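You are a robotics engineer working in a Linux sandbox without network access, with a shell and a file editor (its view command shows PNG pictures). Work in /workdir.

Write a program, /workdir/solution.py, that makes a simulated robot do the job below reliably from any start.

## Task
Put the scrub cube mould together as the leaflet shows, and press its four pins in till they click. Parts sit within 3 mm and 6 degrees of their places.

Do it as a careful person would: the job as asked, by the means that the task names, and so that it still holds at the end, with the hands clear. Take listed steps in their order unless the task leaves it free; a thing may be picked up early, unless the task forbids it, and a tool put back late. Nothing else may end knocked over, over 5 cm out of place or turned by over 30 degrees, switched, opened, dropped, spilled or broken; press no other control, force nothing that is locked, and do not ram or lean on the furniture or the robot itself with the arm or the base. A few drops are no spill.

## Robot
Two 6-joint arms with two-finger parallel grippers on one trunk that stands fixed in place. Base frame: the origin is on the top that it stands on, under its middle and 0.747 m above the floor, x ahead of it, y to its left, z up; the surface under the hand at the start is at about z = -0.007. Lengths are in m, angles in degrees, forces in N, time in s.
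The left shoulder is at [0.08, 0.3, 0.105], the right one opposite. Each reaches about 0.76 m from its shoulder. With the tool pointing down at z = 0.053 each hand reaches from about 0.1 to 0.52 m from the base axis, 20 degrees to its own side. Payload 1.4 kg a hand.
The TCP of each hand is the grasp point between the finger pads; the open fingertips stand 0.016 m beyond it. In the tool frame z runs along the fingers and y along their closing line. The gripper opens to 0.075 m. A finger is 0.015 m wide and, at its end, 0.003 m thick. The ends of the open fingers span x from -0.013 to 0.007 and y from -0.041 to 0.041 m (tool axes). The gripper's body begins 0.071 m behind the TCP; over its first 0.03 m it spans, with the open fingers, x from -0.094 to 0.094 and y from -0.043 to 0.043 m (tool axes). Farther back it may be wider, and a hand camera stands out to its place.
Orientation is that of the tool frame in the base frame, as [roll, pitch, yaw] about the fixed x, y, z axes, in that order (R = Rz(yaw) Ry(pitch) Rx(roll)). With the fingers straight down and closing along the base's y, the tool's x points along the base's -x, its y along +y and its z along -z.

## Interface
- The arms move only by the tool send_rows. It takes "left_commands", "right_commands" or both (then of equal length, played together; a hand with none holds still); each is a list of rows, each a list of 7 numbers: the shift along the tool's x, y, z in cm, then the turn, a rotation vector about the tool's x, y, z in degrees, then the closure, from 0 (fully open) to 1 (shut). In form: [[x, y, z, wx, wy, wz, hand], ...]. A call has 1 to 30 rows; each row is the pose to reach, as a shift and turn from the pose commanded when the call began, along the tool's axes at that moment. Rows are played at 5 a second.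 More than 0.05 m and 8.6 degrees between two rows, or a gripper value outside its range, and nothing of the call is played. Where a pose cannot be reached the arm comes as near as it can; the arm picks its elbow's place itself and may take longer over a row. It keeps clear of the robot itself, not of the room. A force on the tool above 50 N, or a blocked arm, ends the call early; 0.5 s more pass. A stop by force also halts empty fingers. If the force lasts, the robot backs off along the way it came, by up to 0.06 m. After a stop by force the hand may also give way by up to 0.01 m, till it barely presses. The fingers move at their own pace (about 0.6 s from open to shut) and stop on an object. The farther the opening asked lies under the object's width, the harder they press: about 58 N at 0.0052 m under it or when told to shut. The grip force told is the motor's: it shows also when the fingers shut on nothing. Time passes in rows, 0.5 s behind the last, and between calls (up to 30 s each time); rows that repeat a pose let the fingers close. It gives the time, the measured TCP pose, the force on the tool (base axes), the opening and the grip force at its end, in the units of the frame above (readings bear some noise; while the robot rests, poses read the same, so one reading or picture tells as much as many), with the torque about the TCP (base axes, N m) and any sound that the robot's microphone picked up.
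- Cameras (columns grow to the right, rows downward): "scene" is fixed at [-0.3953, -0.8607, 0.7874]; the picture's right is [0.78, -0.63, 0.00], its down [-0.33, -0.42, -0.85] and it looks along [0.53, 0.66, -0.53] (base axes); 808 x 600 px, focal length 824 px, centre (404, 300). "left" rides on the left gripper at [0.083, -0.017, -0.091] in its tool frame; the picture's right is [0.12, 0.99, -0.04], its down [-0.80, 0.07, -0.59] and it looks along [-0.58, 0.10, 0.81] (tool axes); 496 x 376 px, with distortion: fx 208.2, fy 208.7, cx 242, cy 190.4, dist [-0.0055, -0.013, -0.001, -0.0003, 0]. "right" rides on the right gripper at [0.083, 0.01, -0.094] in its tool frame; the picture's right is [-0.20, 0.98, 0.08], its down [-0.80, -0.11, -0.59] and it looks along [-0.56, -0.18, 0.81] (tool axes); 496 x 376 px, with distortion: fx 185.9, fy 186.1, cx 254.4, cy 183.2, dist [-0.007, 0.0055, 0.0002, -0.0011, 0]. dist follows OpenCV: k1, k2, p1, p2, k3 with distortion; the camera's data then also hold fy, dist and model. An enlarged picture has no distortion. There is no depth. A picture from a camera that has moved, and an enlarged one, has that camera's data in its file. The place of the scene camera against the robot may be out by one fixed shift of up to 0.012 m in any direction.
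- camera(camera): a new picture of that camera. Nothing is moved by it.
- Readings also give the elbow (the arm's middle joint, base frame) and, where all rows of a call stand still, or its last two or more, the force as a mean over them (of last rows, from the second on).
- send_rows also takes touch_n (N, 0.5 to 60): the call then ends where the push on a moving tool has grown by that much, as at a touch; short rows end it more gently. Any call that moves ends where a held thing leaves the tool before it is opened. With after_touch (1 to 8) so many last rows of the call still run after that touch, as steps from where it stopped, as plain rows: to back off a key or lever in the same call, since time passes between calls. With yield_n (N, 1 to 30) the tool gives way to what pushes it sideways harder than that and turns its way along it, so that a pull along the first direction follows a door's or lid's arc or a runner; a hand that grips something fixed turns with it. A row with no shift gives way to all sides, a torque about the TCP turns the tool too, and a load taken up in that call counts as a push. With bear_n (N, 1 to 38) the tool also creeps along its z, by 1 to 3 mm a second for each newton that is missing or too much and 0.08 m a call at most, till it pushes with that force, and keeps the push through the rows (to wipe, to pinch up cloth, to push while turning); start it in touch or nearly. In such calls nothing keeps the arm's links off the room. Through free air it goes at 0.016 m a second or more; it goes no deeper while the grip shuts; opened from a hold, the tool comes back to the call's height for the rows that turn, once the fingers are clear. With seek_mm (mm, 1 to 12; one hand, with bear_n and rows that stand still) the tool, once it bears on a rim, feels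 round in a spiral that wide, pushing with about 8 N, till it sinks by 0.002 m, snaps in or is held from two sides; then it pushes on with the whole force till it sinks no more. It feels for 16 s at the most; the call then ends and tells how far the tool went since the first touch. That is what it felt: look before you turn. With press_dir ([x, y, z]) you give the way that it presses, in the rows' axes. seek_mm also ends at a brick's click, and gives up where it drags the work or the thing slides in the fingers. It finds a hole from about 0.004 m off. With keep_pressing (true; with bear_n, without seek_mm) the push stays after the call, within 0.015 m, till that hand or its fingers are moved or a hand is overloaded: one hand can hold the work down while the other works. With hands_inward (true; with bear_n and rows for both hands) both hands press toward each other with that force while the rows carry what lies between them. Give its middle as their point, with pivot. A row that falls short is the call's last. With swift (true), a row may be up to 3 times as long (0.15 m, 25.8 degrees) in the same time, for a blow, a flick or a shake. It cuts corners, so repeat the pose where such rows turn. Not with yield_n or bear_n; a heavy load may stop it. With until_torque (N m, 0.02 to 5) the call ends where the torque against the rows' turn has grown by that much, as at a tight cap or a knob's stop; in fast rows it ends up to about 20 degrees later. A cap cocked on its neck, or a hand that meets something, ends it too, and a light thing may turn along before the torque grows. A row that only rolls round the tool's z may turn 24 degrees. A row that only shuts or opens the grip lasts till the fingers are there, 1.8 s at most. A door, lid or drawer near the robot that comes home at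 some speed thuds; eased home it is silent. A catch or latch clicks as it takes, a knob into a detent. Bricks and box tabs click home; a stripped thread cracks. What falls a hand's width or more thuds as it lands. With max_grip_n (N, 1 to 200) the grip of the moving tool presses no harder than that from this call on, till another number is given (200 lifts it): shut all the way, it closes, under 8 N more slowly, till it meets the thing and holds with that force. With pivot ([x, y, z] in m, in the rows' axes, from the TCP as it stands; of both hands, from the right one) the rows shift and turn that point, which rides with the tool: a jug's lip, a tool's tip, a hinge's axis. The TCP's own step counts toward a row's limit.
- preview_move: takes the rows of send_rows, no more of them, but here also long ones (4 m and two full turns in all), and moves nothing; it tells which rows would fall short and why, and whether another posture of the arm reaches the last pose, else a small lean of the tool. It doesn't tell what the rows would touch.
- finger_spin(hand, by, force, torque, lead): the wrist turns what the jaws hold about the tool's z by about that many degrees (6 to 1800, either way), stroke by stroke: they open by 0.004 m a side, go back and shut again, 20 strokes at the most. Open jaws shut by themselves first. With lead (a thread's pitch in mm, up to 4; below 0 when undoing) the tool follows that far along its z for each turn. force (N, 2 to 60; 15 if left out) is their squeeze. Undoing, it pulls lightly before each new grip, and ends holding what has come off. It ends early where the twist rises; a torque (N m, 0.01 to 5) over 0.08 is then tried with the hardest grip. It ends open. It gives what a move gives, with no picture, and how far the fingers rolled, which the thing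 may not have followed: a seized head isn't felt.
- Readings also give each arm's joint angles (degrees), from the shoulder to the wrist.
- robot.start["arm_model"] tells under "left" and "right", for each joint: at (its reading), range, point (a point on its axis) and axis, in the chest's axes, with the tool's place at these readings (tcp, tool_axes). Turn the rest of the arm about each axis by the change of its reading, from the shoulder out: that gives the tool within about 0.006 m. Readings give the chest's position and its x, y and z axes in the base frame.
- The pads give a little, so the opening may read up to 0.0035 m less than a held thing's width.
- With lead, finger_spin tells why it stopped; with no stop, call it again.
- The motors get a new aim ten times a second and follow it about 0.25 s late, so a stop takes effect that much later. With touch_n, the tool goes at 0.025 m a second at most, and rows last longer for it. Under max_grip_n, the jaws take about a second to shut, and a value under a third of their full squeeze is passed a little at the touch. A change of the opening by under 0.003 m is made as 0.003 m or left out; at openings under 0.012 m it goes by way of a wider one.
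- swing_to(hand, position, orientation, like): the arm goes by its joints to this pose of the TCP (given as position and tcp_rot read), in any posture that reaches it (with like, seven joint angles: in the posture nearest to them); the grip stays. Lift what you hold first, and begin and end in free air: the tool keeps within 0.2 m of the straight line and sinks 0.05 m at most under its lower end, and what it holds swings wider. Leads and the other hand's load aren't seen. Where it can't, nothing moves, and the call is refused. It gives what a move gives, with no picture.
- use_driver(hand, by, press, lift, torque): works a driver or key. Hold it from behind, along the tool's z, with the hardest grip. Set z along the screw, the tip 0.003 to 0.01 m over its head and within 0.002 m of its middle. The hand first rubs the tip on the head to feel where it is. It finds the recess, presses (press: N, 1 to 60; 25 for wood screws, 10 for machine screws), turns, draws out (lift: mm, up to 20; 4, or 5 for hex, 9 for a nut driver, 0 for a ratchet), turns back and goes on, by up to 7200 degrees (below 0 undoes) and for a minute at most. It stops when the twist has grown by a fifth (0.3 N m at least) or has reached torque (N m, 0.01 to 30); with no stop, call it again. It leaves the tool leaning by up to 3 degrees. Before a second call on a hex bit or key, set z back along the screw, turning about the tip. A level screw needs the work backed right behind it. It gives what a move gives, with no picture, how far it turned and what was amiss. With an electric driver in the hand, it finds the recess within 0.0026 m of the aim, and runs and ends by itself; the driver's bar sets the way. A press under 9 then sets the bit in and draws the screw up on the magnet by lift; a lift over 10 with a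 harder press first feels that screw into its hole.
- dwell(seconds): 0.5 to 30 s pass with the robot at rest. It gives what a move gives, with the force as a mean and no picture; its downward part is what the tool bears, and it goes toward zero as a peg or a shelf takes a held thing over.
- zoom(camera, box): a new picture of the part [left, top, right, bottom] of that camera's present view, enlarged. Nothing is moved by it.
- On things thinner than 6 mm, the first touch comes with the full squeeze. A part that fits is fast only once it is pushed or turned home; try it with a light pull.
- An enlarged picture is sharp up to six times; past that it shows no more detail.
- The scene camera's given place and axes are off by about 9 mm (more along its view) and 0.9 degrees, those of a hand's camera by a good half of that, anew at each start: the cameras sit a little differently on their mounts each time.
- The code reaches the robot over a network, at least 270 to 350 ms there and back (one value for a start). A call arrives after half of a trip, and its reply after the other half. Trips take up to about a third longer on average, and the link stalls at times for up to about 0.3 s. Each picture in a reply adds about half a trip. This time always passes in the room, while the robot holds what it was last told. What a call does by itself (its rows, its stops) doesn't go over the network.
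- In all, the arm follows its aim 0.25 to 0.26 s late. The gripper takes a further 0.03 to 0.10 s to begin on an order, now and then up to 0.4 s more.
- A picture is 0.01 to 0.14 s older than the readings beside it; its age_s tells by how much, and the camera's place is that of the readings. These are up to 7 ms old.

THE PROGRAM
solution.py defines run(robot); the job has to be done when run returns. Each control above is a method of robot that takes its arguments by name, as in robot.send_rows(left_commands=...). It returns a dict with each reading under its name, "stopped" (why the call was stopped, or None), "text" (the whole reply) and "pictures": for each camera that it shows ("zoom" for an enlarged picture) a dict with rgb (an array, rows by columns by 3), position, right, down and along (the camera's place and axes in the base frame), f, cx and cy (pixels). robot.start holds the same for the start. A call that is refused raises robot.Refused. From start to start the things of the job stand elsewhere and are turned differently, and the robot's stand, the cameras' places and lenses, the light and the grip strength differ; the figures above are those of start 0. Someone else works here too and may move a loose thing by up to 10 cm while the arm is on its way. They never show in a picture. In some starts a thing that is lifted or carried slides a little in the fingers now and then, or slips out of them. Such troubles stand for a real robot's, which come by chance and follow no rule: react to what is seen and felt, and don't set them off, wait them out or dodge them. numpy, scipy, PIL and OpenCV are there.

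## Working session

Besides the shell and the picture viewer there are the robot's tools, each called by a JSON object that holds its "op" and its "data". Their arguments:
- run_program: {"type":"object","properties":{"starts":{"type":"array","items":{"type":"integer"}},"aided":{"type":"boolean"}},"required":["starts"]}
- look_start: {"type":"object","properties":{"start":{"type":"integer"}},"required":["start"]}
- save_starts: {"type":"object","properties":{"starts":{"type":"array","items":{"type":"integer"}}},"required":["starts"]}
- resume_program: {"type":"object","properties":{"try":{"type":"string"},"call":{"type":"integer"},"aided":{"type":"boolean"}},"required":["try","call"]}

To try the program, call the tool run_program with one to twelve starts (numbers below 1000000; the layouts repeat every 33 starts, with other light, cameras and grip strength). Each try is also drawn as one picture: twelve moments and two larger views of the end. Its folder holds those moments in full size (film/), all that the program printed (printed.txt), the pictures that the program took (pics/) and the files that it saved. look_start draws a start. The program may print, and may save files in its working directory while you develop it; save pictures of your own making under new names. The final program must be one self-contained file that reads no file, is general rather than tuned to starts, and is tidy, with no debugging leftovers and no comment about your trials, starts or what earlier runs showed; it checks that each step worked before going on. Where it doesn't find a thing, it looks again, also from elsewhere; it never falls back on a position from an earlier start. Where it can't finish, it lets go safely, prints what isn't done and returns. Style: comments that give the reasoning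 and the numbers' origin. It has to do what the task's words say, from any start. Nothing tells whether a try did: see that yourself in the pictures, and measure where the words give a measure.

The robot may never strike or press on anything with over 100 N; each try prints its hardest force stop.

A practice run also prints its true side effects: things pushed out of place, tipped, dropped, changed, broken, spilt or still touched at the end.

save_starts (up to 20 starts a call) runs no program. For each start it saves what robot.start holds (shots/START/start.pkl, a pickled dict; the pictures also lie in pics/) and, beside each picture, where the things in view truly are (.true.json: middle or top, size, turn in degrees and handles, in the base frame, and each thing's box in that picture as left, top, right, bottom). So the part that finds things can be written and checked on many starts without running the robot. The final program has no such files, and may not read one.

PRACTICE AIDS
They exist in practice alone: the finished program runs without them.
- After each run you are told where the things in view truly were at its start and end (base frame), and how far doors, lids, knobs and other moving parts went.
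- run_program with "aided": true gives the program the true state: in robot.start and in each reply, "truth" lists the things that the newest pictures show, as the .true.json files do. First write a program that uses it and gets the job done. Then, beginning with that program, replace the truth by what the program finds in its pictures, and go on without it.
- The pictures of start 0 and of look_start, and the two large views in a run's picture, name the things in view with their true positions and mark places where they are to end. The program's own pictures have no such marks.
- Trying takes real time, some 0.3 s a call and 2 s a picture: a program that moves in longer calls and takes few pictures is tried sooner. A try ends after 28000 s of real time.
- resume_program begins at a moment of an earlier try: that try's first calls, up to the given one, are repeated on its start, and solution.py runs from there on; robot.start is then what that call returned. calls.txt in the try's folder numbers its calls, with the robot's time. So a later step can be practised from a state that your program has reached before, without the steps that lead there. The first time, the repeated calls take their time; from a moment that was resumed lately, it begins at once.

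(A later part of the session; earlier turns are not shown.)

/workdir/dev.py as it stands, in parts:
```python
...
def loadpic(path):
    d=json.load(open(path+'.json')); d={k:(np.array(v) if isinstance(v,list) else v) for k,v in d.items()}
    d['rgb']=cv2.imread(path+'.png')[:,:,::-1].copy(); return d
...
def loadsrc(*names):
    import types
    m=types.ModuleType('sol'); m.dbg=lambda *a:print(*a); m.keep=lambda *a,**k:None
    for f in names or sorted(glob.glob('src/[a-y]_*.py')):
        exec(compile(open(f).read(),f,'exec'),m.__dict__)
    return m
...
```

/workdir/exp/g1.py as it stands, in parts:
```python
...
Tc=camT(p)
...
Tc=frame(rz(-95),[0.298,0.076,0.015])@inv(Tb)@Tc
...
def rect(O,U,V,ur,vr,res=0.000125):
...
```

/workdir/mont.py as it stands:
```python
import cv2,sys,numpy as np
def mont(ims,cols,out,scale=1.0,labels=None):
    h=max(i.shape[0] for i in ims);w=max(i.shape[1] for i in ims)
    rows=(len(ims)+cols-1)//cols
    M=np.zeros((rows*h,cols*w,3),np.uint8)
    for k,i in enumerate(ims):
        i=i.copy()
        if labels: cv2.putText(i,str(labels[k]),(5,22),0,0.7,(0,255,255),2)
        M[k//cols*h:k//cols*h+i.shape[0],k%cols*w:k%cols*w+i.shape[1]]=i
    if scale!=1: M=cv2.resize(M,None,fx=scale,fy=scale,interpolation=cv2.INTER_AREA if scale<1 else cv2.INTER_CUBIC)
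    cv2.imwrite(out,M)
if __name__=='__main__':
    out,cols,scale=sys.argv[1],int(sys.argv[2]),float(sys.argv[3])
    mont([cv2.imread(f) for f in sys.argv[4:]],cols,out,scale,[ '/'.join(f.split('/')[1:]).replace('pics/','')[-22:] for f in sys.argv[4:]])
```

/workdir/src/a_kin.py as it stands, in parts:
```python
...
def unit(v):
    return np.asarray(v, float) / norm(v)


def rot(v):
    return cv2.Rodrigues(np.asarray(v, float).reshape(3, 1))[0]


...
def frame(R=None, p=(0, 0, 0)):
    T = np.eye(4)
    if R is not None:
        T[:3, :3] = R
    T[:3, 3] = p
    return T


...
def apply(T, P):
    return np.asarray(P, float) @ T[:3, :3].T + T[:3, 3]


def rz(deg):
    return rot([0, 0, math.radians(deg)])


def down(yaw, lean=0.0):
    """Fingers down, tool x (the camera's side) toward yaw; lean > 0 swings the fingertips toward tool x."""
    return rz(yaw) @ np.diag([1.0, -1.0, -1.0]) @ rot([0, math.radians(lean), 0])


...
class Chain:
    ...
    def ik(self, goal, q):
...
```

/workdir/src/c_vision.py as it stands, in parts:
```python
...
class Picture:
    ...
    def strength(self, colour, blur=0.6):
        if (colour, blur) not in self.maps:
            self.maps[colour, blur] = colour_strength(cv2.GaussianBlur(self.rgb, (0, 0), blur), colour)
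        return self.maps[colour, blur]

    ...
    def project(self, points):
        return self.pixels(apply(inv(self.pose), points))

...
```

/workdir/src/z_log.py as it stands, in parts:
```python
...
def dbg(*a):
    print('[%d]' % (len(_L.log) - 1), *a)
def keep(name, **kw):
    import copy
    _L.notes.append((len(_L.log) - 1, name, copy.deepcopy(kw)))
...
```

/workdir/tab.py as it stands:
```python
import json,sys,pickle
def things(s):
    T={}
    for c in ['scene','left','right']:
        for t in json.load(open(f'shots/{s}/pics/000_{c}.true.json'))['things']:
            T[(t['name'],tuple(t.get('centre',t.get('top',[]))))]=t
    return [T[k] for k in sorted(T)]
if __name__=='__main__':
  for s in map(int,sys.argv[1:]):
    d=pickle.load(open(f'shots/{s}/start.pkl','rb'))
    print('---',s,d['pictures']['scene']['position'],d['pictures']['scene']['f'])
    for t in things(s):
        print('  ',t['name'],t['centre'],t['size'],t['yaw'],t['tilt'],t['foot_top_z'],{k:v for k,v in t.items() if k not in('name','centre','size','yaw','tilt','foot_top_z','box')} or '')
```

View /workdir/v/m.png

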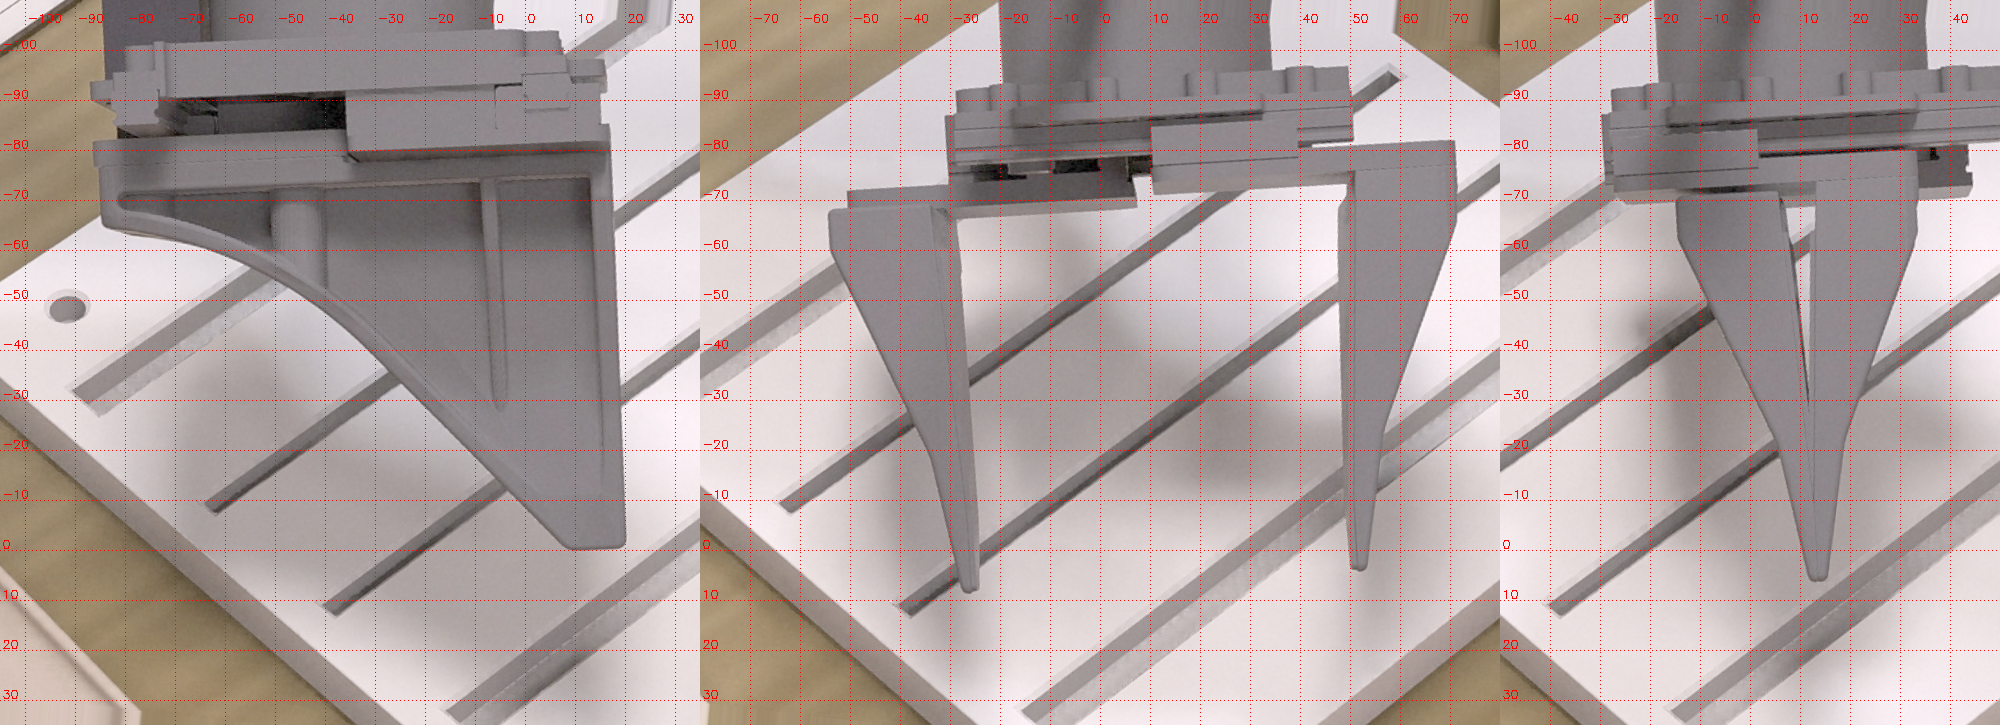

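```bash
cd /workdir
python3 - <<'E'
from tab import *
import numpy as np
for s in range(33):
    T=things(s)
    g=lambda n:[t for t in T if t['name']==n]
    sw=g('side wall'); ew=g('end wall'); cd=g('cross divider'); ld=g('long divider')
    f=lambda L:' '.join('%d,%d,%d'%(t['centre'][0]*1000,t['centre'][1]*1000,t['yaw']%180) for t in L)
    print(s,'%.2f'%(sw[0]['size'][0]/.1968),'SW',f(sw),'| LD',f(ld),'| EW',f(ew),'| CD',f(cd))
E
```

```text
0 0.94 SW 346,238,88 387,237,88 | LD 265,241,88 306,240,88 | EW 338,-289,85 383,-293,85 | CD 216,-279,85 241,-276,78 296,-286,85
1 0.93 SW 347,263,84 387,259,84 | LD 267,272,84 307,267,84 | EW 304,-226,79 348,-235,79 | CD 185,-203,79 224,-211,79 264,-219,79
2 1.02 SW 343,307,89 387,307,89 | LD 255,309,89 299,308,89 | EW 322,-192,89 371,-193,89 | CD 189,-190,89 233,-190,89 294,-195,87
3 1.05 SW 305,277,96 350,281,96 | LD 215,268,96 260,272,96 | EW 347,-229,97 397,-222,97 | CD 211,-247,97 256,-241,97 301,-235,97
4 1.01 SW 377,325,85 420,322,85 | LD 290,332,85 333,329,85 | EW 338,-186,89 387,-186,89 | CD 206,-184,89 250,-185,89 293,-185,89
5 1.05 SW 391,342,84 436,338,84 | LD 301,352,84 346,347,84 | EW 325,-222,89 375,-223,89 | CD 172,-213,86 219,-239,85 278,-221,89
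6 0.93 SW 297,242,95 337,246,95 | LD 217,235,95 257,239,95 | EW 342,-276,95 387,-272,95 | CD 221,-288,95 261,-284,95 301,-280,95
7 0.95 SW 331,428,89 372,427,89 | LD 249,429,89 290,429,89 | EW 328,-142,81 373,-150,81 | CD 205,-122,81 257,-127,79 286,-136,81
8 1.02 SW 385,362,85 429,358,85 | LD 297,369,85 341,365,85 | EW 353,-149,90 402,-149,90 | CD 220,-150,90 264,-150,90 308,-149,90
9 1.04 SW 376,374,88 421,373,88 | LD 286,377,88 331,375,88 | EW 371,-157,91 421,-157,91 | CD 217,-158,94 280,-158,109 325,-158,91
10 0.99 SW 356,382,90 398,382,90 | LD 271,382,90 313,382,90 | EW 355,-133,81 402,-141,81 | CD 228,-112,81 270,-119,81 312,-126,81
11 1.00 SW 389,324,85 432,321,85 | LD 304,332,85 347,328,85 | EW 336,-188,80 384,-197,80 | CD 208,-166,80 267,-176,86 293,-181,80
12 1.00 SW 370,227,86 413,224,86 | LD 284,234,86 327,230,86 | EW 340,-330,84 388,-336,84 | CD 211,-316,84 254,-321,102 296,-325,84
13 0.93 SW 309,258,96 349,262,96 | LD 228,250,96 269,254,96 | EW 372,-291,88 417,-293,88 | CD 250,-286,88 308,-279,87 331,-289,88
14 1.04 SW 341,465,93 386,468,93 | LD 252,461,93 296,463,93 | EW 336,-94,83 386,-100,83 | CD 201,-78,83 259,-74,86 290,-89,83
15 1.01 SW 367,298,84 411,294,84 | LD 281,307,84 324,303,84 | EW 320,-241,83 368,-247,83 | CD 190,-224,69 233,-230,83 276,-235,83
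16 0.93 SW 350,304,85 390,300,85 | LD 270,311,85 310,307,85 | EW 291,-249,93 336,-246,93 | CD 169,-255,93 194,-245,89 249,-251,93
17 1.04 SW 359,291,90 422,279,91 | LD 269,291,90 314,291,90 | EW 370,-223,88 421,-225,88 | CD 234,-218,88 279,-220,88 324,-221,88
18 1.00 SW 329,293,93 372,295,93 | LD 243,289,93 286,291,93 | EW 348,-231,89 396,-231,89 | CD 217,-229,89 260,-229,72 303,-230,89
19 0.99 SW 349,257,89 392,256,90 | LD 264,258,89 307,258,89 | EW 344,-244,88 391,-246,88 | CD 215,-241,88 258,-242,88 300,-243,88
20 1.02 SW 322,294,96 366,299,96 | LD 235,285,96 279,289,96 | EW 385,-260,77 433,-270,77 | CD 256,-231,77 299,-240,77 342,-250,77
21 0.97 SW 333,222,90 375,221,90 | LD 250,222,90 292,222,90 | EW 346,-298,90 393,-298,90 | CD 220,-299,90 262,-299,90 303,-298,90
22 0.93 SW 379,235,85 419,231,85 | LD 299,242,85 339,238,85 | EW 327,-302,92 372,-300,92 | CD 222,-295,90 246,-306,92 286,-304,92
23 1.00 SW 364,315,89 407,314,89 | LD 278,316,89 321,315,89 | EW 353,-237,78 400,-248,78 | CD 226,-209,78 268,-218,78 310,-228,78
24 1.04 SW 346,471,90 391,471,89 | LD 256,472,90 301,471,90 | EW 321,-85,87 371,-88,87 | CD 185,-79,87 210,-95,81 275,-83,87
25 0.98 SW 373,279,88 415,277,88 | LD 289,282,88 331,280,88 | EW 321,-258,84 367,-263,84 | CD 195,-244,84 236,-249,70 294,-236,80
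26 1.04 SW 355,446,90 400,446,90 | LD 265,446,90 310,446,90 | EW 344,-105,84 393,-110,84 | CD 208,-90,84 271,-78,85 298,-100,84
27 1.04 SW 359,280,85 404,276,85 | LD 269,287,85 314,283,85 | EW 296,-243,86 346,-246,86 | CD 177,-239,87 205,-237,86 250,-240,86
28 0.95 SW 378,262,86 418,259,86 | LD 296,268,86 337,265,86 | EW 338,-256,83 383,-261,83 | CD 230,-241,87 256,-246,83 284,-244,83
29 0.95 SW 361,369,85 402,365,85 | LD 279,375,85 320,372,85 | EW 308,-174,84 353,-178,84 | CD 198,-159,78 225,-165,84 276,-152,85
30 0.99 SW 301,483,96 343,487,96 | LD 215,474,96 258,479,96 | EW 346,-53,97 394,-47,97 | CD 218,-68,97 276,-59,93 303,-58,97
31 0.96 SW 351,237,87 392,235,87 | LD 268,241,87 309,239,87 | EW 328,-281,82 374,-288,82 | CD 205,-263,82 246,-269,82 286,-275,82
32 0.95 SW 366,346,86 406,343,86 | LD 284,352,86 325,349,86 | EW 312,-185,85 357,-189,85 | CD 188,-175,85 229,-178,85 255,-174,80
```

```bash
cd /workdir && cat > exp/r1.py <<'E'
import sys; sys.path.insert(0,'.')
from dev import *
from tab import things
S=loadsrc(); globals().update({k:v for k,v in S.__dict__.items() if k[0]!='_'})
d=pickle.load(open('shots/0/start.pkl','rb')); C={h:Chain(d,h) for h in('left','right')}
def ok(h,T):
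    c=C[h]; q=c.q0.copy(); v=T[:3,3]-c.points[0]; az=math.atan2(v[1],v[0]); q[0]=az*c.axes[0][2]
    yaw=math.atan2(T[0,1],-T[1,1]); q[5]=((yaw-az)%(2*np.pi)-np.pi)*np.sign(c.axes[5][2])
    q=c.ik(T,q)
    return q is not None and np.all(q>c.range[:,0]+.06) and np.all(q<c.range[:,1]-.06)
for s in [0,2,3,4,5,7,8,9,10,11,14,15,20,21,23,24,26,29,30,32]:
    T=things(s); g=lambda n:[t for t in T if t['name']==n]
    sc=g('side wall')[0]['size'][0]/.1968; tr=g('mould side tray')[0]; by=tr['centre'][1]-0.253*sc; Tb=frame(rz(tr['yaw']),[0.3,by,0.014])
    o=[]
    for n,xs in(('side wall',[63]),('end wall',[-83,83]),('cross divider',[-40,0,40])):
        for k,x in enumerate(xs):
            seat=Tb@(frame(None,[0,x*MM*sc,-0.01]) if n=='side wall' else frame(rz(90),[x*MM*sc,0,0])); best=None
            H=PLATES[n].height*sc
            for lean in [0,-5,5,-10,10,-15,15,-20,20,-25,-30,-35,-40]:
              for off in (0,0.04,-0.04):
                for h in C:
                    G=frame(down(0,lean),[off,0,H+0.002])
                    t=g(n)[k]; P=frame(rz(t['yaw']),[*t['centre'][:2],t['foot_top_z'][0]])
                    if any(ok(h,frame(None,[0,0,.03])@P@frame(rz(f))@G) for f in(0,180)) and any(ok(h,frame(None,[0,0,.02 if n=='side wall' else .045])@seat@frame(rz(f))@G) for f in(0,180)):
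                        best=(h[0],lean,off);break
                if best:break
              if best:break
            o.append(best)
    print(s,'%.2f'%by,o)
E
time python3 exp/r1.py
```

```text
0 0.00 [('l', 0, 0), ('r', 0, -0.04), ('r', 0, 0), ('r', 0, 0), ('r', 0, 0), ('r', 0, 0)]
2 0.05 [('l', 0, 0), ('r', 10, 0), ('r', 0, 0), ('r', 0, -0.04), ('r', 0, 0.04), ('r', 0, 0)]
3 0.01 [('l', 0, 0), ('r', -5, 0.04), ('r', 0, 0), ('r', 0, 0.04), ('r', 0, 0), ('r', 0, 0)]
4 0.07 [('l', 0, 0), ('l', -20, 0.04), ('r', 0, 0), ('r', 5, 0), ('r', 0, 0), ('r', 0, 0)]
5 0.08 [('l', 0, 0), ('l', -30, 0.04), ('r', 0, 0), ('r', 10, 0), ('r', 0, 0), ('r', 0, 0)]
7 0.19 [('l', 0, 0), ('l', -15, 0.04), ('r', 0, -0.04), ('l', 0, 0.04), ('l', -5, 0.04), ('l', -5, 0.04)]
8 0.11 [('l', 0, 0), ('l', -15, 0.04), ('r', 0, 0), ('l', -5, 0.04), ('r', 0, -0.04), ('r', 0, 0)]
9 0.11 [('l', 0, 0), ('l', -20, 0.04), ('r', 0, 0), ('l', -5, 0.04), ('r', 0, -0.04), ('r', 0, 0.04)]
10 0.13 [('l', 0, 0), ('l', -15, 0.04), ('r', 0, 0.04), ('l', 0, 0.04), ('l', 0, 0.04), ('r', 0, -0.04)]
11 0.08 [('l', 0, 0), ('l', -25, 0.04), ('r', 0, 0), ('l', -5, 0.04), ('r', 0, 0), ('r', 0, 0)]
14 0.20 [('l', 0, 0), ('l', -5, 0.04), ('r', 0, -0.04), ('l', 0, 0), ('l', 0, 0), ('l', 0, 0.04)]
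15 0.05 [('l', 0, 0), ('r', 10, -0.04), ('r', 0, 0), ('r', 0, 0), ('r', 0, 0), ('r', 0, 0)]
20 0.03 [('l', 0, 0), ('r', 5, -0.04), ('r', 0, 0), ('r', 0, 0.04), ('r', 0, 0), ('r', 0, 0)]
21 -0.02 [('l', 0, 0.04), ('r', 0, 0.04), ('r', 0, 0), ('r', 0, 0), ('r', 0, 0), ('r', 0, 0)]
23 0.06 [('l', 0, 0), ('r', 10, -0.04), ('r', 0, 0), ('r', 0, -0.04), ('r', 0, 0.04), ('r', 0, 0)]
24 0.21 [('l', 0, 0), ('l', 0, 0.04), ('r', 5, 0), ('l', 0, 0), ('l', 0, 0), ('l', 0, 0.04)]
26 0.18 [('l', 0, 0), ('l', -10, 0.04), ('r', 0, -0.04), ('l', 0, 0), ('l', 0, 0.04), ('l', -5, 0.04)]
29 0.13 [('l', 0, 0), ('l', -15, 0.04), ('r', 0, 0), ('l', -5, 0.04), ('l', -5, 0.04), ('r', 0, 0)]
30 0.23 [('l', 0, 0), ('l', 0, 0.04), ('l', -5, 0.04), ('l', 0, 0), ('l', 0, 0), ('l', 0, 0)]
32 0.11 [('l', 0, 0), ('l', -20, 0.04), ('r', 0, 0), ('l', -5, 0.04), ('r', 0, -0.04), ('r', 0, 0)]
real	0m12.042s
user	0m12.139s
sys	0m0.056s
```

```bash
cd /workdir
cp src/a_kin.py exp/a_old.py; cat > exp/g4.py <<'E'
exec(open('exp/g1.py').read().split("if __name__")[0])
import dev
S=dev.loadsrc()
# pin profile from two standing pins
p=loadpic('runs/005_start4/pics/009_zoom'); P=S.Picture(p); P.pose=Tc
m=np.uint8(P.strength('red')>45); cs=[c[:,0].astype(float) for c in cv2.findContours(cv2.resize(P.strength('red'),None,fx=4,fy=4).__gt__(42).astype(np.uint8),0,1)[0] if len(c)>1000]
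cs=[(c+.5)/4-.5 for c in cs]; cs=[c for c in cs if c[:,1].min()>5]
print([c.mean(0) for c in cs])
th=np.linspace(0,2*np.pi,72,endpoint=False); D=np.c_[np.cos(th),np.sin(th)]
def ring(r,z): return np.c_[r*D,np.full(72,z)]/1000
init=[]
for c in cs:
    v=P.ray(c.mean(0)); lying=abs(c.mean(0)[0]-425)<20; z=0.011 if lying else 0.043
    init.append(frame(rot([np.pi/2,0,0]) if lying else None,Tc[:3,3]+v*(z-Tc[2,3])/v[2]))
def f(x):
    R,L,rt,ct,cb=x[:5]; pts=np.vstack([ring(rt,L/2),ring(R,L/2-ct),ring(R,-L/2+cb),ring(R-cb,-L/2)]); o=[]
    for k,c in enumerate(cs):
        y=x[5+4*k:9+4*k]; T=init[k].copy(); T[:2,3]+=y[:2]/1000; T=T@frame(rot([y[2],y[3],0]))
        o+=[(P.project(apply(T,pts))@D.T).max(0)-(c@D.T).max(0), y[2:]*(300 if c.mean(0)[0]>500 else 1)]
    return np.concatenate(o)
r=least_squares(f,np.r_[9,30,7,3,1,np.zeros(4*len(cs))]); print(r.x,r.fun.std())
pics=[loadpic('runs/004_start4/pics/007_zoom')]
R=rz(42+90); a=rect([0.275,0.466,0.009],R[:,0],np.cross(R[:,0],S.unit(Tc[:3,3]-[0.275,0.466,0.009])),(-.04,.04),(-.025,.025),0.0001)
pics=[p]; k=[i for i,c in enumerate(cs) if abs(c.mean(0)[0]-315)<20][0]; y=r.x[5+4*k:9+4*k]; T=init[k].copy(); T[:2,3]+=y[:2]/1000; T=T@frame(rot([y[2],y[3],0]))
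b=rect(T[:3,3],T[:3,2],S.unit(np.cross(T[:3,2],Tc[:3,3]-T[:3,3])),(-.05,.03),(-.025,.025),0.0001)
mont([a,b],2,'v/m.png')
E
python3 exp/g4.py | tail -3
```

```text
 [ 0.      0.      0.      1.    ]]
[array([545.1099, 388.7959]), array([313.6698, 263.3807]), array([425.1599, 223.044 ])]
[  7.9677   3.1642   6.7526 -29.414   11.5216 -10.987  -14.2033   0.0116   0.0136  -9.7484 -15.7591   0.0232  -0.0493  -0.5184  12.8182  -0.2673  -0.167 ] 2.0916246745902827
```

View /workdir/v/m.png

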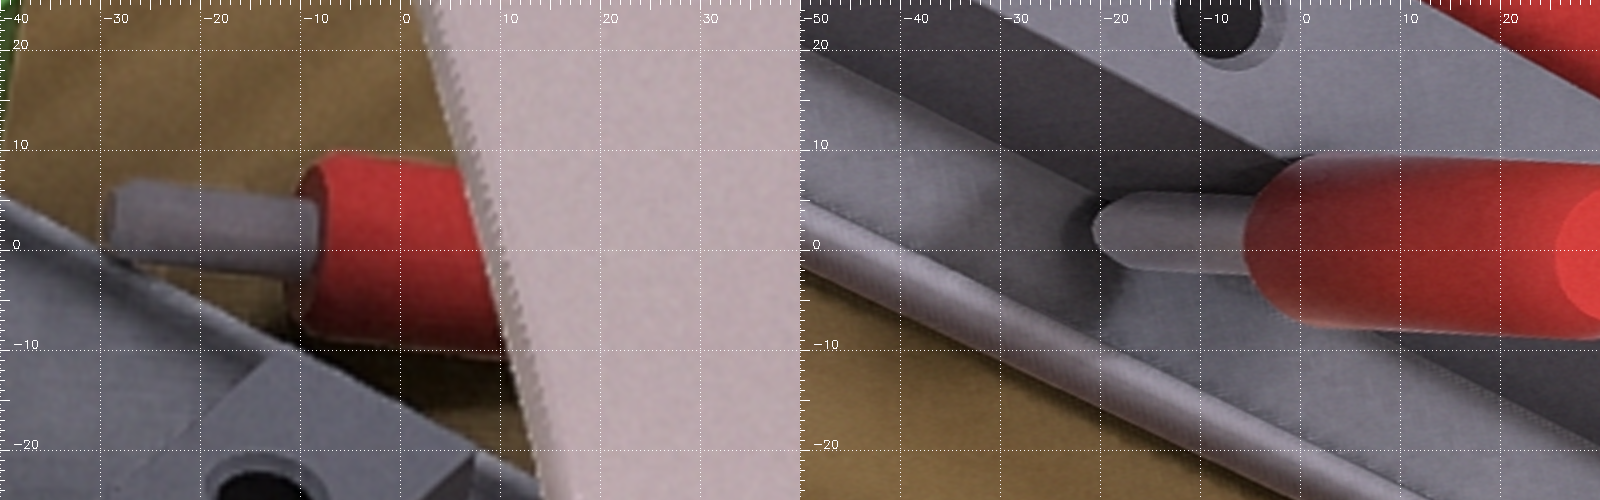

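```bash
cd /workdir && ls -la . src exp runs && cat build.sh && cat src/a_kin.py src/b_shapes.py
```

```text
.:
total 68
drwxr-xr-x 10 agent agent 4096 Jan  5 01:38 .
drwxr-xr-x 22 root  root  4096 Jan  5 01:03 ..
drwxr-xr-x  2 agent agent 4096 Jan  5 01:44 __pycache__
-rwxr-xr-x  1 agent agent  150 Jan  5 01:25 build.sh
-rw-r--r--  1 agent agent 1275 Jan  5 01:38 dev.py
drwxr-xr-x  2 agent agent 4096 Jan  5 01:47 exp
-rw-r--r--  1 agent agent  787 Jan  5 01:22 mont.py
drwxr-xr-x  2 agent agent 4096 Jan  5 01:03 pics
drwxr-xr-x 10 agent agent 4096 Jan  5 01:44 runs
drwxr-xr-x 42 agent agent 4096 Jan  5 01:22 shots
-rw-r--r--  1 agent agent 6765 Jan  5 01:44 solution.py
drwxr-xr-x  2 agent agent 4096 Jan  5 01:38 src
drwxr-xr-x  3 agent agent 4096 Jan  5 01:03 start0
-rw-r--r--  1 agent agent  678 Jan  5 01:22 tab.py
drwxr-xr-x  2 agent agent 4096 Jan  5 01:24 v

exp:
total 3776
drwxr-xr-x  2 agent agent    4096 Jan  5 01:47 .
drwxr-xr-x 10 agent agent    4096 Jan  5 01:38 ..
-rw-r--r--  1 agent agent     256 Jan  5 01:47 Tc4.npy
-rw-r--r--  1 agent agent    2609 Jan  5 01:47 a_old.py
-rw-r--r--  1 agent agent    1808 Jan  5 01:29 arm0.py
-rw-r--r--  1 agent agent 1772346 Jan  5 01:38 c1.pkl
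-rw-r--r--  1 agent agent    2246 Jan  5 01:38 c1.py
-rw-r--r--  1 agent agent    2138 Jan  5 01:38 c2.py
-rw-r--r--  1 agent agent    2138 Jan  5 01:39 c2b.py
-rw-r--r--  1 agent agent 2004230 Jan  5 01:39 c3.pkl
-rw-r--r--  1 agent agent    1470 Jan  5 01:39 c3.py
-rw-r--r--  1 agent agent    1836 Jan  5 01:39 c4.py
-rw-r--r--  1 agent agent     497 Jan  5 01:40 c5.py
-rw-r--r--  1 agent agent    1477 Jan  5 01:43 c6.py
-rw-r--r--  1 agent agent    1225 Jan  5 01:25 e1.py
-rw-r--r--  1 agent agent    1331 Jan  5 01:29 e2.py
-rw-r--r--  1 agent agent    1367 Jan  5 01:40 e3.py
-rw-r--r--  1 agent agent     843 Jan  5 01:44 e4.py
-rw-r--r--  1 agent agent    2753 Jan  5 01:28 g1.py
-rw-r--r--  1 agent agent     320 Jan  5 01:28 g2.py
-rw-r--r--  1 agent agent    1142 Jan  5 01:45 g3.py
-rw-r--r--  1 agent agent    1714 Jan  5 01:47 g4.py
-rw-r--r--  1 agent agent    1730 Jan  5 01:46 r1.py

runs:
total 40
drwxr-xr-x 10 agent agent 4096 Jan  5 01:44 .
drwxr-xr-x 10 agent agent 4096 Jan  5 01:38 ..
drwxr-xr-x  3 agent agent 4096 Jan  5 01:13 002_start1
drwxr-xr-x  4 agent agent 4096 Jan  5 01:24 004_start4
drwxr-xr-x  4 agent agent 4096 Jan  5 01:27 005_start4
drwxr-xr-x  4 agent agent 4096 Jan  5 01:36 006_start0
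drwxr-xr-x  4 agent agent 4096 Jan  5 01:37 006_start12
drwxr-xr-x  4 agent agent 4096 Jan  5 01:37 006_start19
drwxr-xr-x  4 agent agent 4096 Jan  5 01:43 007_start12
drwxr-xr-x  4 agent agent 4096 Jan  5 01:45 008_start4

src:
total 32
drwxr-xr-x  2 agent agent 4096 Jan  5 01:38 .
drwxr-xr-x 10 agent agent 4096 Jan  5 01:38 ..
-rw-r--r--  1 agent agent 2609 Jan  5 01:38 a_kin.py
-rw-r--r--  1 agent agent 5491 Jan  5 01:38 b_shapes.py
-rw-r--r--  1 agent agent 8190 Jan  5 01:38 c_vision.py
-rw-r--r--  1 agent agent 1505 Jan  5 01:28 z_log.py
#!/bin/bash
# usage: build.sh file1 file2 ... -> dev solution.py with logger
cat "$@" src/z_log.py > solution.py && python3 -m py_compile solution.py
import math
import cv2
import numpy as np
from scipy.spatial.transform import Rotation


def norm(v):
    return float(np.linalg.norm(v))


def unit(v):
    return np.asarray(v, float) / norm(v)


def rot(v):
    return cv2.Rodrigues(np.asarray(v, float).reshape(3, 1))[0]


def rotvec(R):
    return Rotation.from_matrix(R).as_rotvec()


def frame(R=None, p=(0, 0, 0)):
    T = np.eye(4)
    if R is not None:
        T[:3, :3] = R
    T[:3, 3] = p
    return T


def inv(T):
    return frame(T[:3, :3].T, -T[:3, :3].T @ T[:3, 3])


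def motion(x):
    """The frame given by a shift and a rotation vector."""
    return frame(rot(x[3:6]), x[:3])


def twist(T):
    return np.r_[T[:3, 3], rotvec(T[:3, :3])]


def apply(T, P):
    return np.asarray(P, float) @ T[:3, :3].T + T[:3, 3]


def rz(deg):
    return rot([0, 0, math.radians(deg)])


def down(yaw, lean=0.0):
    """Fingers down, tool x (the camera's side) toward yaw; lean > 0 swings the fingertips toward tool x."""
    return rz(yaw) @ np.diag([1.0, -1.0, -1.0]) @ rot([0, math.radians(lean), 0])


JOINTS = [0, 1, 3, 4, 5, 6]


class Chain:
    def __init__(self, start, hand):
        m = start["arm_model"][hand]
        chest = frame(np.array(start["chest axes"], float).T, start["chest position"])
        self.q0 = np.radians(np.array(m["at"])[JOINTS])
        self.range = np.radians(np.array(m["range"])[JOINTS])
        self.points = apply(chest, np.array(m["point"])[JOINTS])
        axes = np.array(m["axis"])[JOINTS] @ chest[:3, :3].T
        self.axes = axes / np.linalg.norm(axes, axis=1)[:, None]
        self.tool = chest @ frame(Rotation.from_matrix(np.array(m["tool_axes"]).T).as_matrix(), m["tcp"])

    def fk(self, q):
        R, p = np.eye(3), np.zeros(3)
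        points, axes = np.empty((6, 3)), np.empty((6, 3))
        for i in range(6):
            points[i], axes[i] = R @ self.points[i] + p, R @ self.axes[i]
            R = R @ rot(self.axes[i] * (q[i] - self.q0[i]))
            p = points[i] - R @ self.points[i]
        return frame(R, p) @ self.tool, points, axes

    def jac(self, q):
        T, points, axes = self.fk(q)
        return T, np.vstack([np.cross(axes, T[:3, 3] - points).T, axes.T])

    def ik(self, goal, q):
        q = np.array(q, float)
        for _ in range(60):
            T, J = self.jac(q)
            e = np.r_[goal[:3, 3] - T[:3, 3], rotvec(goal[:3, :3] @ T[:3, :3].T)]
            if np.abs(e).max() < 1e-6:
                return q
            step = np.linalg.solve(J.T @ J + 1e-6 * np.eye(6), J.T @ e)
            q += step * min(1.0, 0.4 / np.abs(step).max())
        return None


# ---------------------------------------------------------------- the kit

MM = 0.001
# Sizes in mm of a kit of scale 1, measured on enlarged pictures; a kit's own scale is found at run time.
# Base: origin in the middle of its top, x along the grooves. Plate: origin in the middle of its foot, x along it.
BASE_HALF = (108.4, 105.4)
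BASE_HEIGHT = 18.0
GROOVE_DEPTH = 10.0
CHAMFER = 1.1
GROOVES = [(-63.3, 10.7), (-20.1, 4.7), (20.1, 4.7), (63.3, 10.7)]  # middle, width
GROOVE_HALF_LENGTH = 99.0
HOLE = (83.4, 88.4)
HOLE_RADIUS = 4.4
NOTCH_DEPTH = 18.3
LEAD_IN = (1.6, 4.0)
UP_NOTCHES = [(-83.4, 11.4), (-40.2, 5.4), (0.0, 5.4), (40.2, 5.4), (83.4, 11.4)]
DOWN_NOTCHES = [(-63.3, 11.2), (-20.1, 5.2), (20.1, 5.2), (63.3, 11.2)]
EAR = (101.4, 10.0, 10.0)  # outer end, half width, height


class Shape:
    """Points along a part's edges, each with the two faces that meet there, and boxes that fill the part."""

    def __init__(self, colour):
        self.colour, self.rows, self.boxes = colour, [], []

    def edge(self, a, b, n1, n2, convex=True, spacing=2.5):
        a, b, n1, n2 = (np.array(v, float) for v in (a, b, n1, n2))
        n1, n2, along = unit(n1), unit(n2), unit(b - a)
        sign = -1.0 if convex else 1.0
        into1, into2 = sign * unit(n2 - n1 * (n1 @ n2)), sign * unit(n1 - n2 * (n1 @ n2))
        count = max(1, round(norm(b - a) / spacing))
        for k in range(count):
            self.rows.append([(a + (b - a) * (k + 0.5) / count) * MM, along, n1, n2, into1, into2])

    def prism(self, outline, half):
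        """A plate with this anticlockwise x-z outline, from y = -half to half."""
        outline = np.array(outline, float)
        steps = np.roll(outline, -1, 0) - outline
        normals = [(dz, 0, -dx) for dx, dz in steps]
        for i, (x, z) in enumerate(outline):
            x2, z2 = outline[i] + steps[i]
            for side in (-1, 1):
                self.edge((x, side * half, z), (x2, side * half, z2), normals[i], (0, side, 0))
            convex = steps[i - 1][0] * steps[i][1] > steps[i - 1][1] * steps[i][0]
            self.edge((x, 0.7 - half, z), (x, half - 0.7, z), normals[i - 1], normals[i], convex, 1.0)

    def mouth(self, corners, top, spacing=2.5):
        """A chamfered opening in a top face; corners run anticlockwise round its bore."""
        for a, b in zip(corners, np.roll(corners, -1, 0)):
            inward = unit([a[1] - b[1], b[0] - a[0], 0])
            slope = inward + (0, 0, 1)
            self.edge((*a, top - CHAMFER), (*b, top - CHAMFER), slope, inward, True, spacing)
            self.edge((*a, top) - CHAMFER * inward, (*b, top) - CHAMFER * inward, (0, 0, 1), slope, True, spacing)

    def hole(self, x, y, top):
        turn = np.linspace(0, 2 * np.pi, 20, endpoint=False)
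        self.mouth(np.c_[x + HOLE_RADIUS * np.cos(turn), y + HOLE_RADIUS * np.sin(turn)], top)

    def finish(self):
        self.points, self.along, self.n1, self.n2, self.into1, self.into2 = np.array(self.rows).transpose(1, 0, 2)
        self.boxes = np.array(self.boxes, float) * MM
        return self


def base_shape():
    shape = Shape("white")
    a, b = BASE_HALF
    for side in (-1, 1):
        shape.edge((-a, side * b, 0), (a, side * b, 0), (0, 0, 1), (0, side, 0))
        shape.edge((side * a, -b, 0), (side * a, b, 0), (0, 0, 1), (side, 0, 0))
        for other in (-1, 1):
            shape.hole(side * HOLE[0], other * HOLE[1], 0)
    for y, width in GROOVES:
        shape.mouth(np.array([(-1, -1), (1, -1), (1, 1), (-1, 1)]) * (GROOVE_HALF_LENGTH, width / 2) + (0, y), 0, 3.5)
    shape.boxes.append([(-a, -b, -BASE_HEIGHT), (a, b, -CHAMFER)])
    return shape.finish()


def plate_shape(colour, half_length, thickness, height, notches_up, ears=False):
    shape = Shape(colour)
    half = thickness / 2
    outline, left = [(-half_length, 0)], -half_length
    boxes = [(-half_length, half_length, NOTCH_DEPTH, height)]
    for x, width in UP_NOTCHES if notches_up else DOWN_NOTCHES:
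        a, b = x - width / 2, x + width / 2
        outline += [(a - LEAD_IN[0], 0), (a, LEAD_IN[1]), (a, NOTCH_DEPTH), (b, NOTCH_DEPTH), (b, LEAD_IN[1]), (b + LEAD_IN[0], 0)]
        boxes += [(left, a, LEAD_IN[1], NOTCH_DEPTH + 1), (left + LEAD_IN[0], a - LEAD_IN[0], 0, NOTCH_DEPTH)]
        left = b
    boxes += [(left, half_length, LEAD_IN[1], NOTCH_DEPTH + 1), (left + LEAD_IN[0], half_length, 0, NOTCH_DEPTH)]
    outline += [(half_length, 0), (half_length, height), (-half_length, height)]
    if notches_up:
        outline = [(x, height - z) for x, z in outline[::-1]]
        boxes = [(a, b, height - top, height - foot) for a, b, foot, top in boxes]
    shape.prism(outline, half)
    shape.boxes = [[(a, -half, foot), (b, half, top)] for a, b, foot, top in boxes]
    if ears:
        for a, b in ((-EAR[0], -half_length), (half_length, EAR[0])):
            shape.prism([(a, 0), (b, 0), (b, EAR[2]), (a, EAR[2])], EAR[1])
            shape.hole(math.copysign(HOLE[1], a), 0, EAR[2])
            shape.boxes.append([(a, -EAR[1], 0), (b, EAR[1], EAR[2] - CHAMFER)])
    shape.half_length, shape.thickness, shape.height = half_length * MM, thickness * MM, height * MM
    return shape.finish()


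BASE = base_shape()
PLATES = {
    "side wall": plate_shape("purple", 98.4, 10.0, 46.0, True),
    "long divider": plate_shape("green", 98.4, 4.0, 46.0, True),
    "end wall": plate_shape("blue", 75.3, 10.0, 36.0, False, ears=True),
    "cross divider": plate_shape("yellow", 75.3, 4.0, 36.0, False),
}
```

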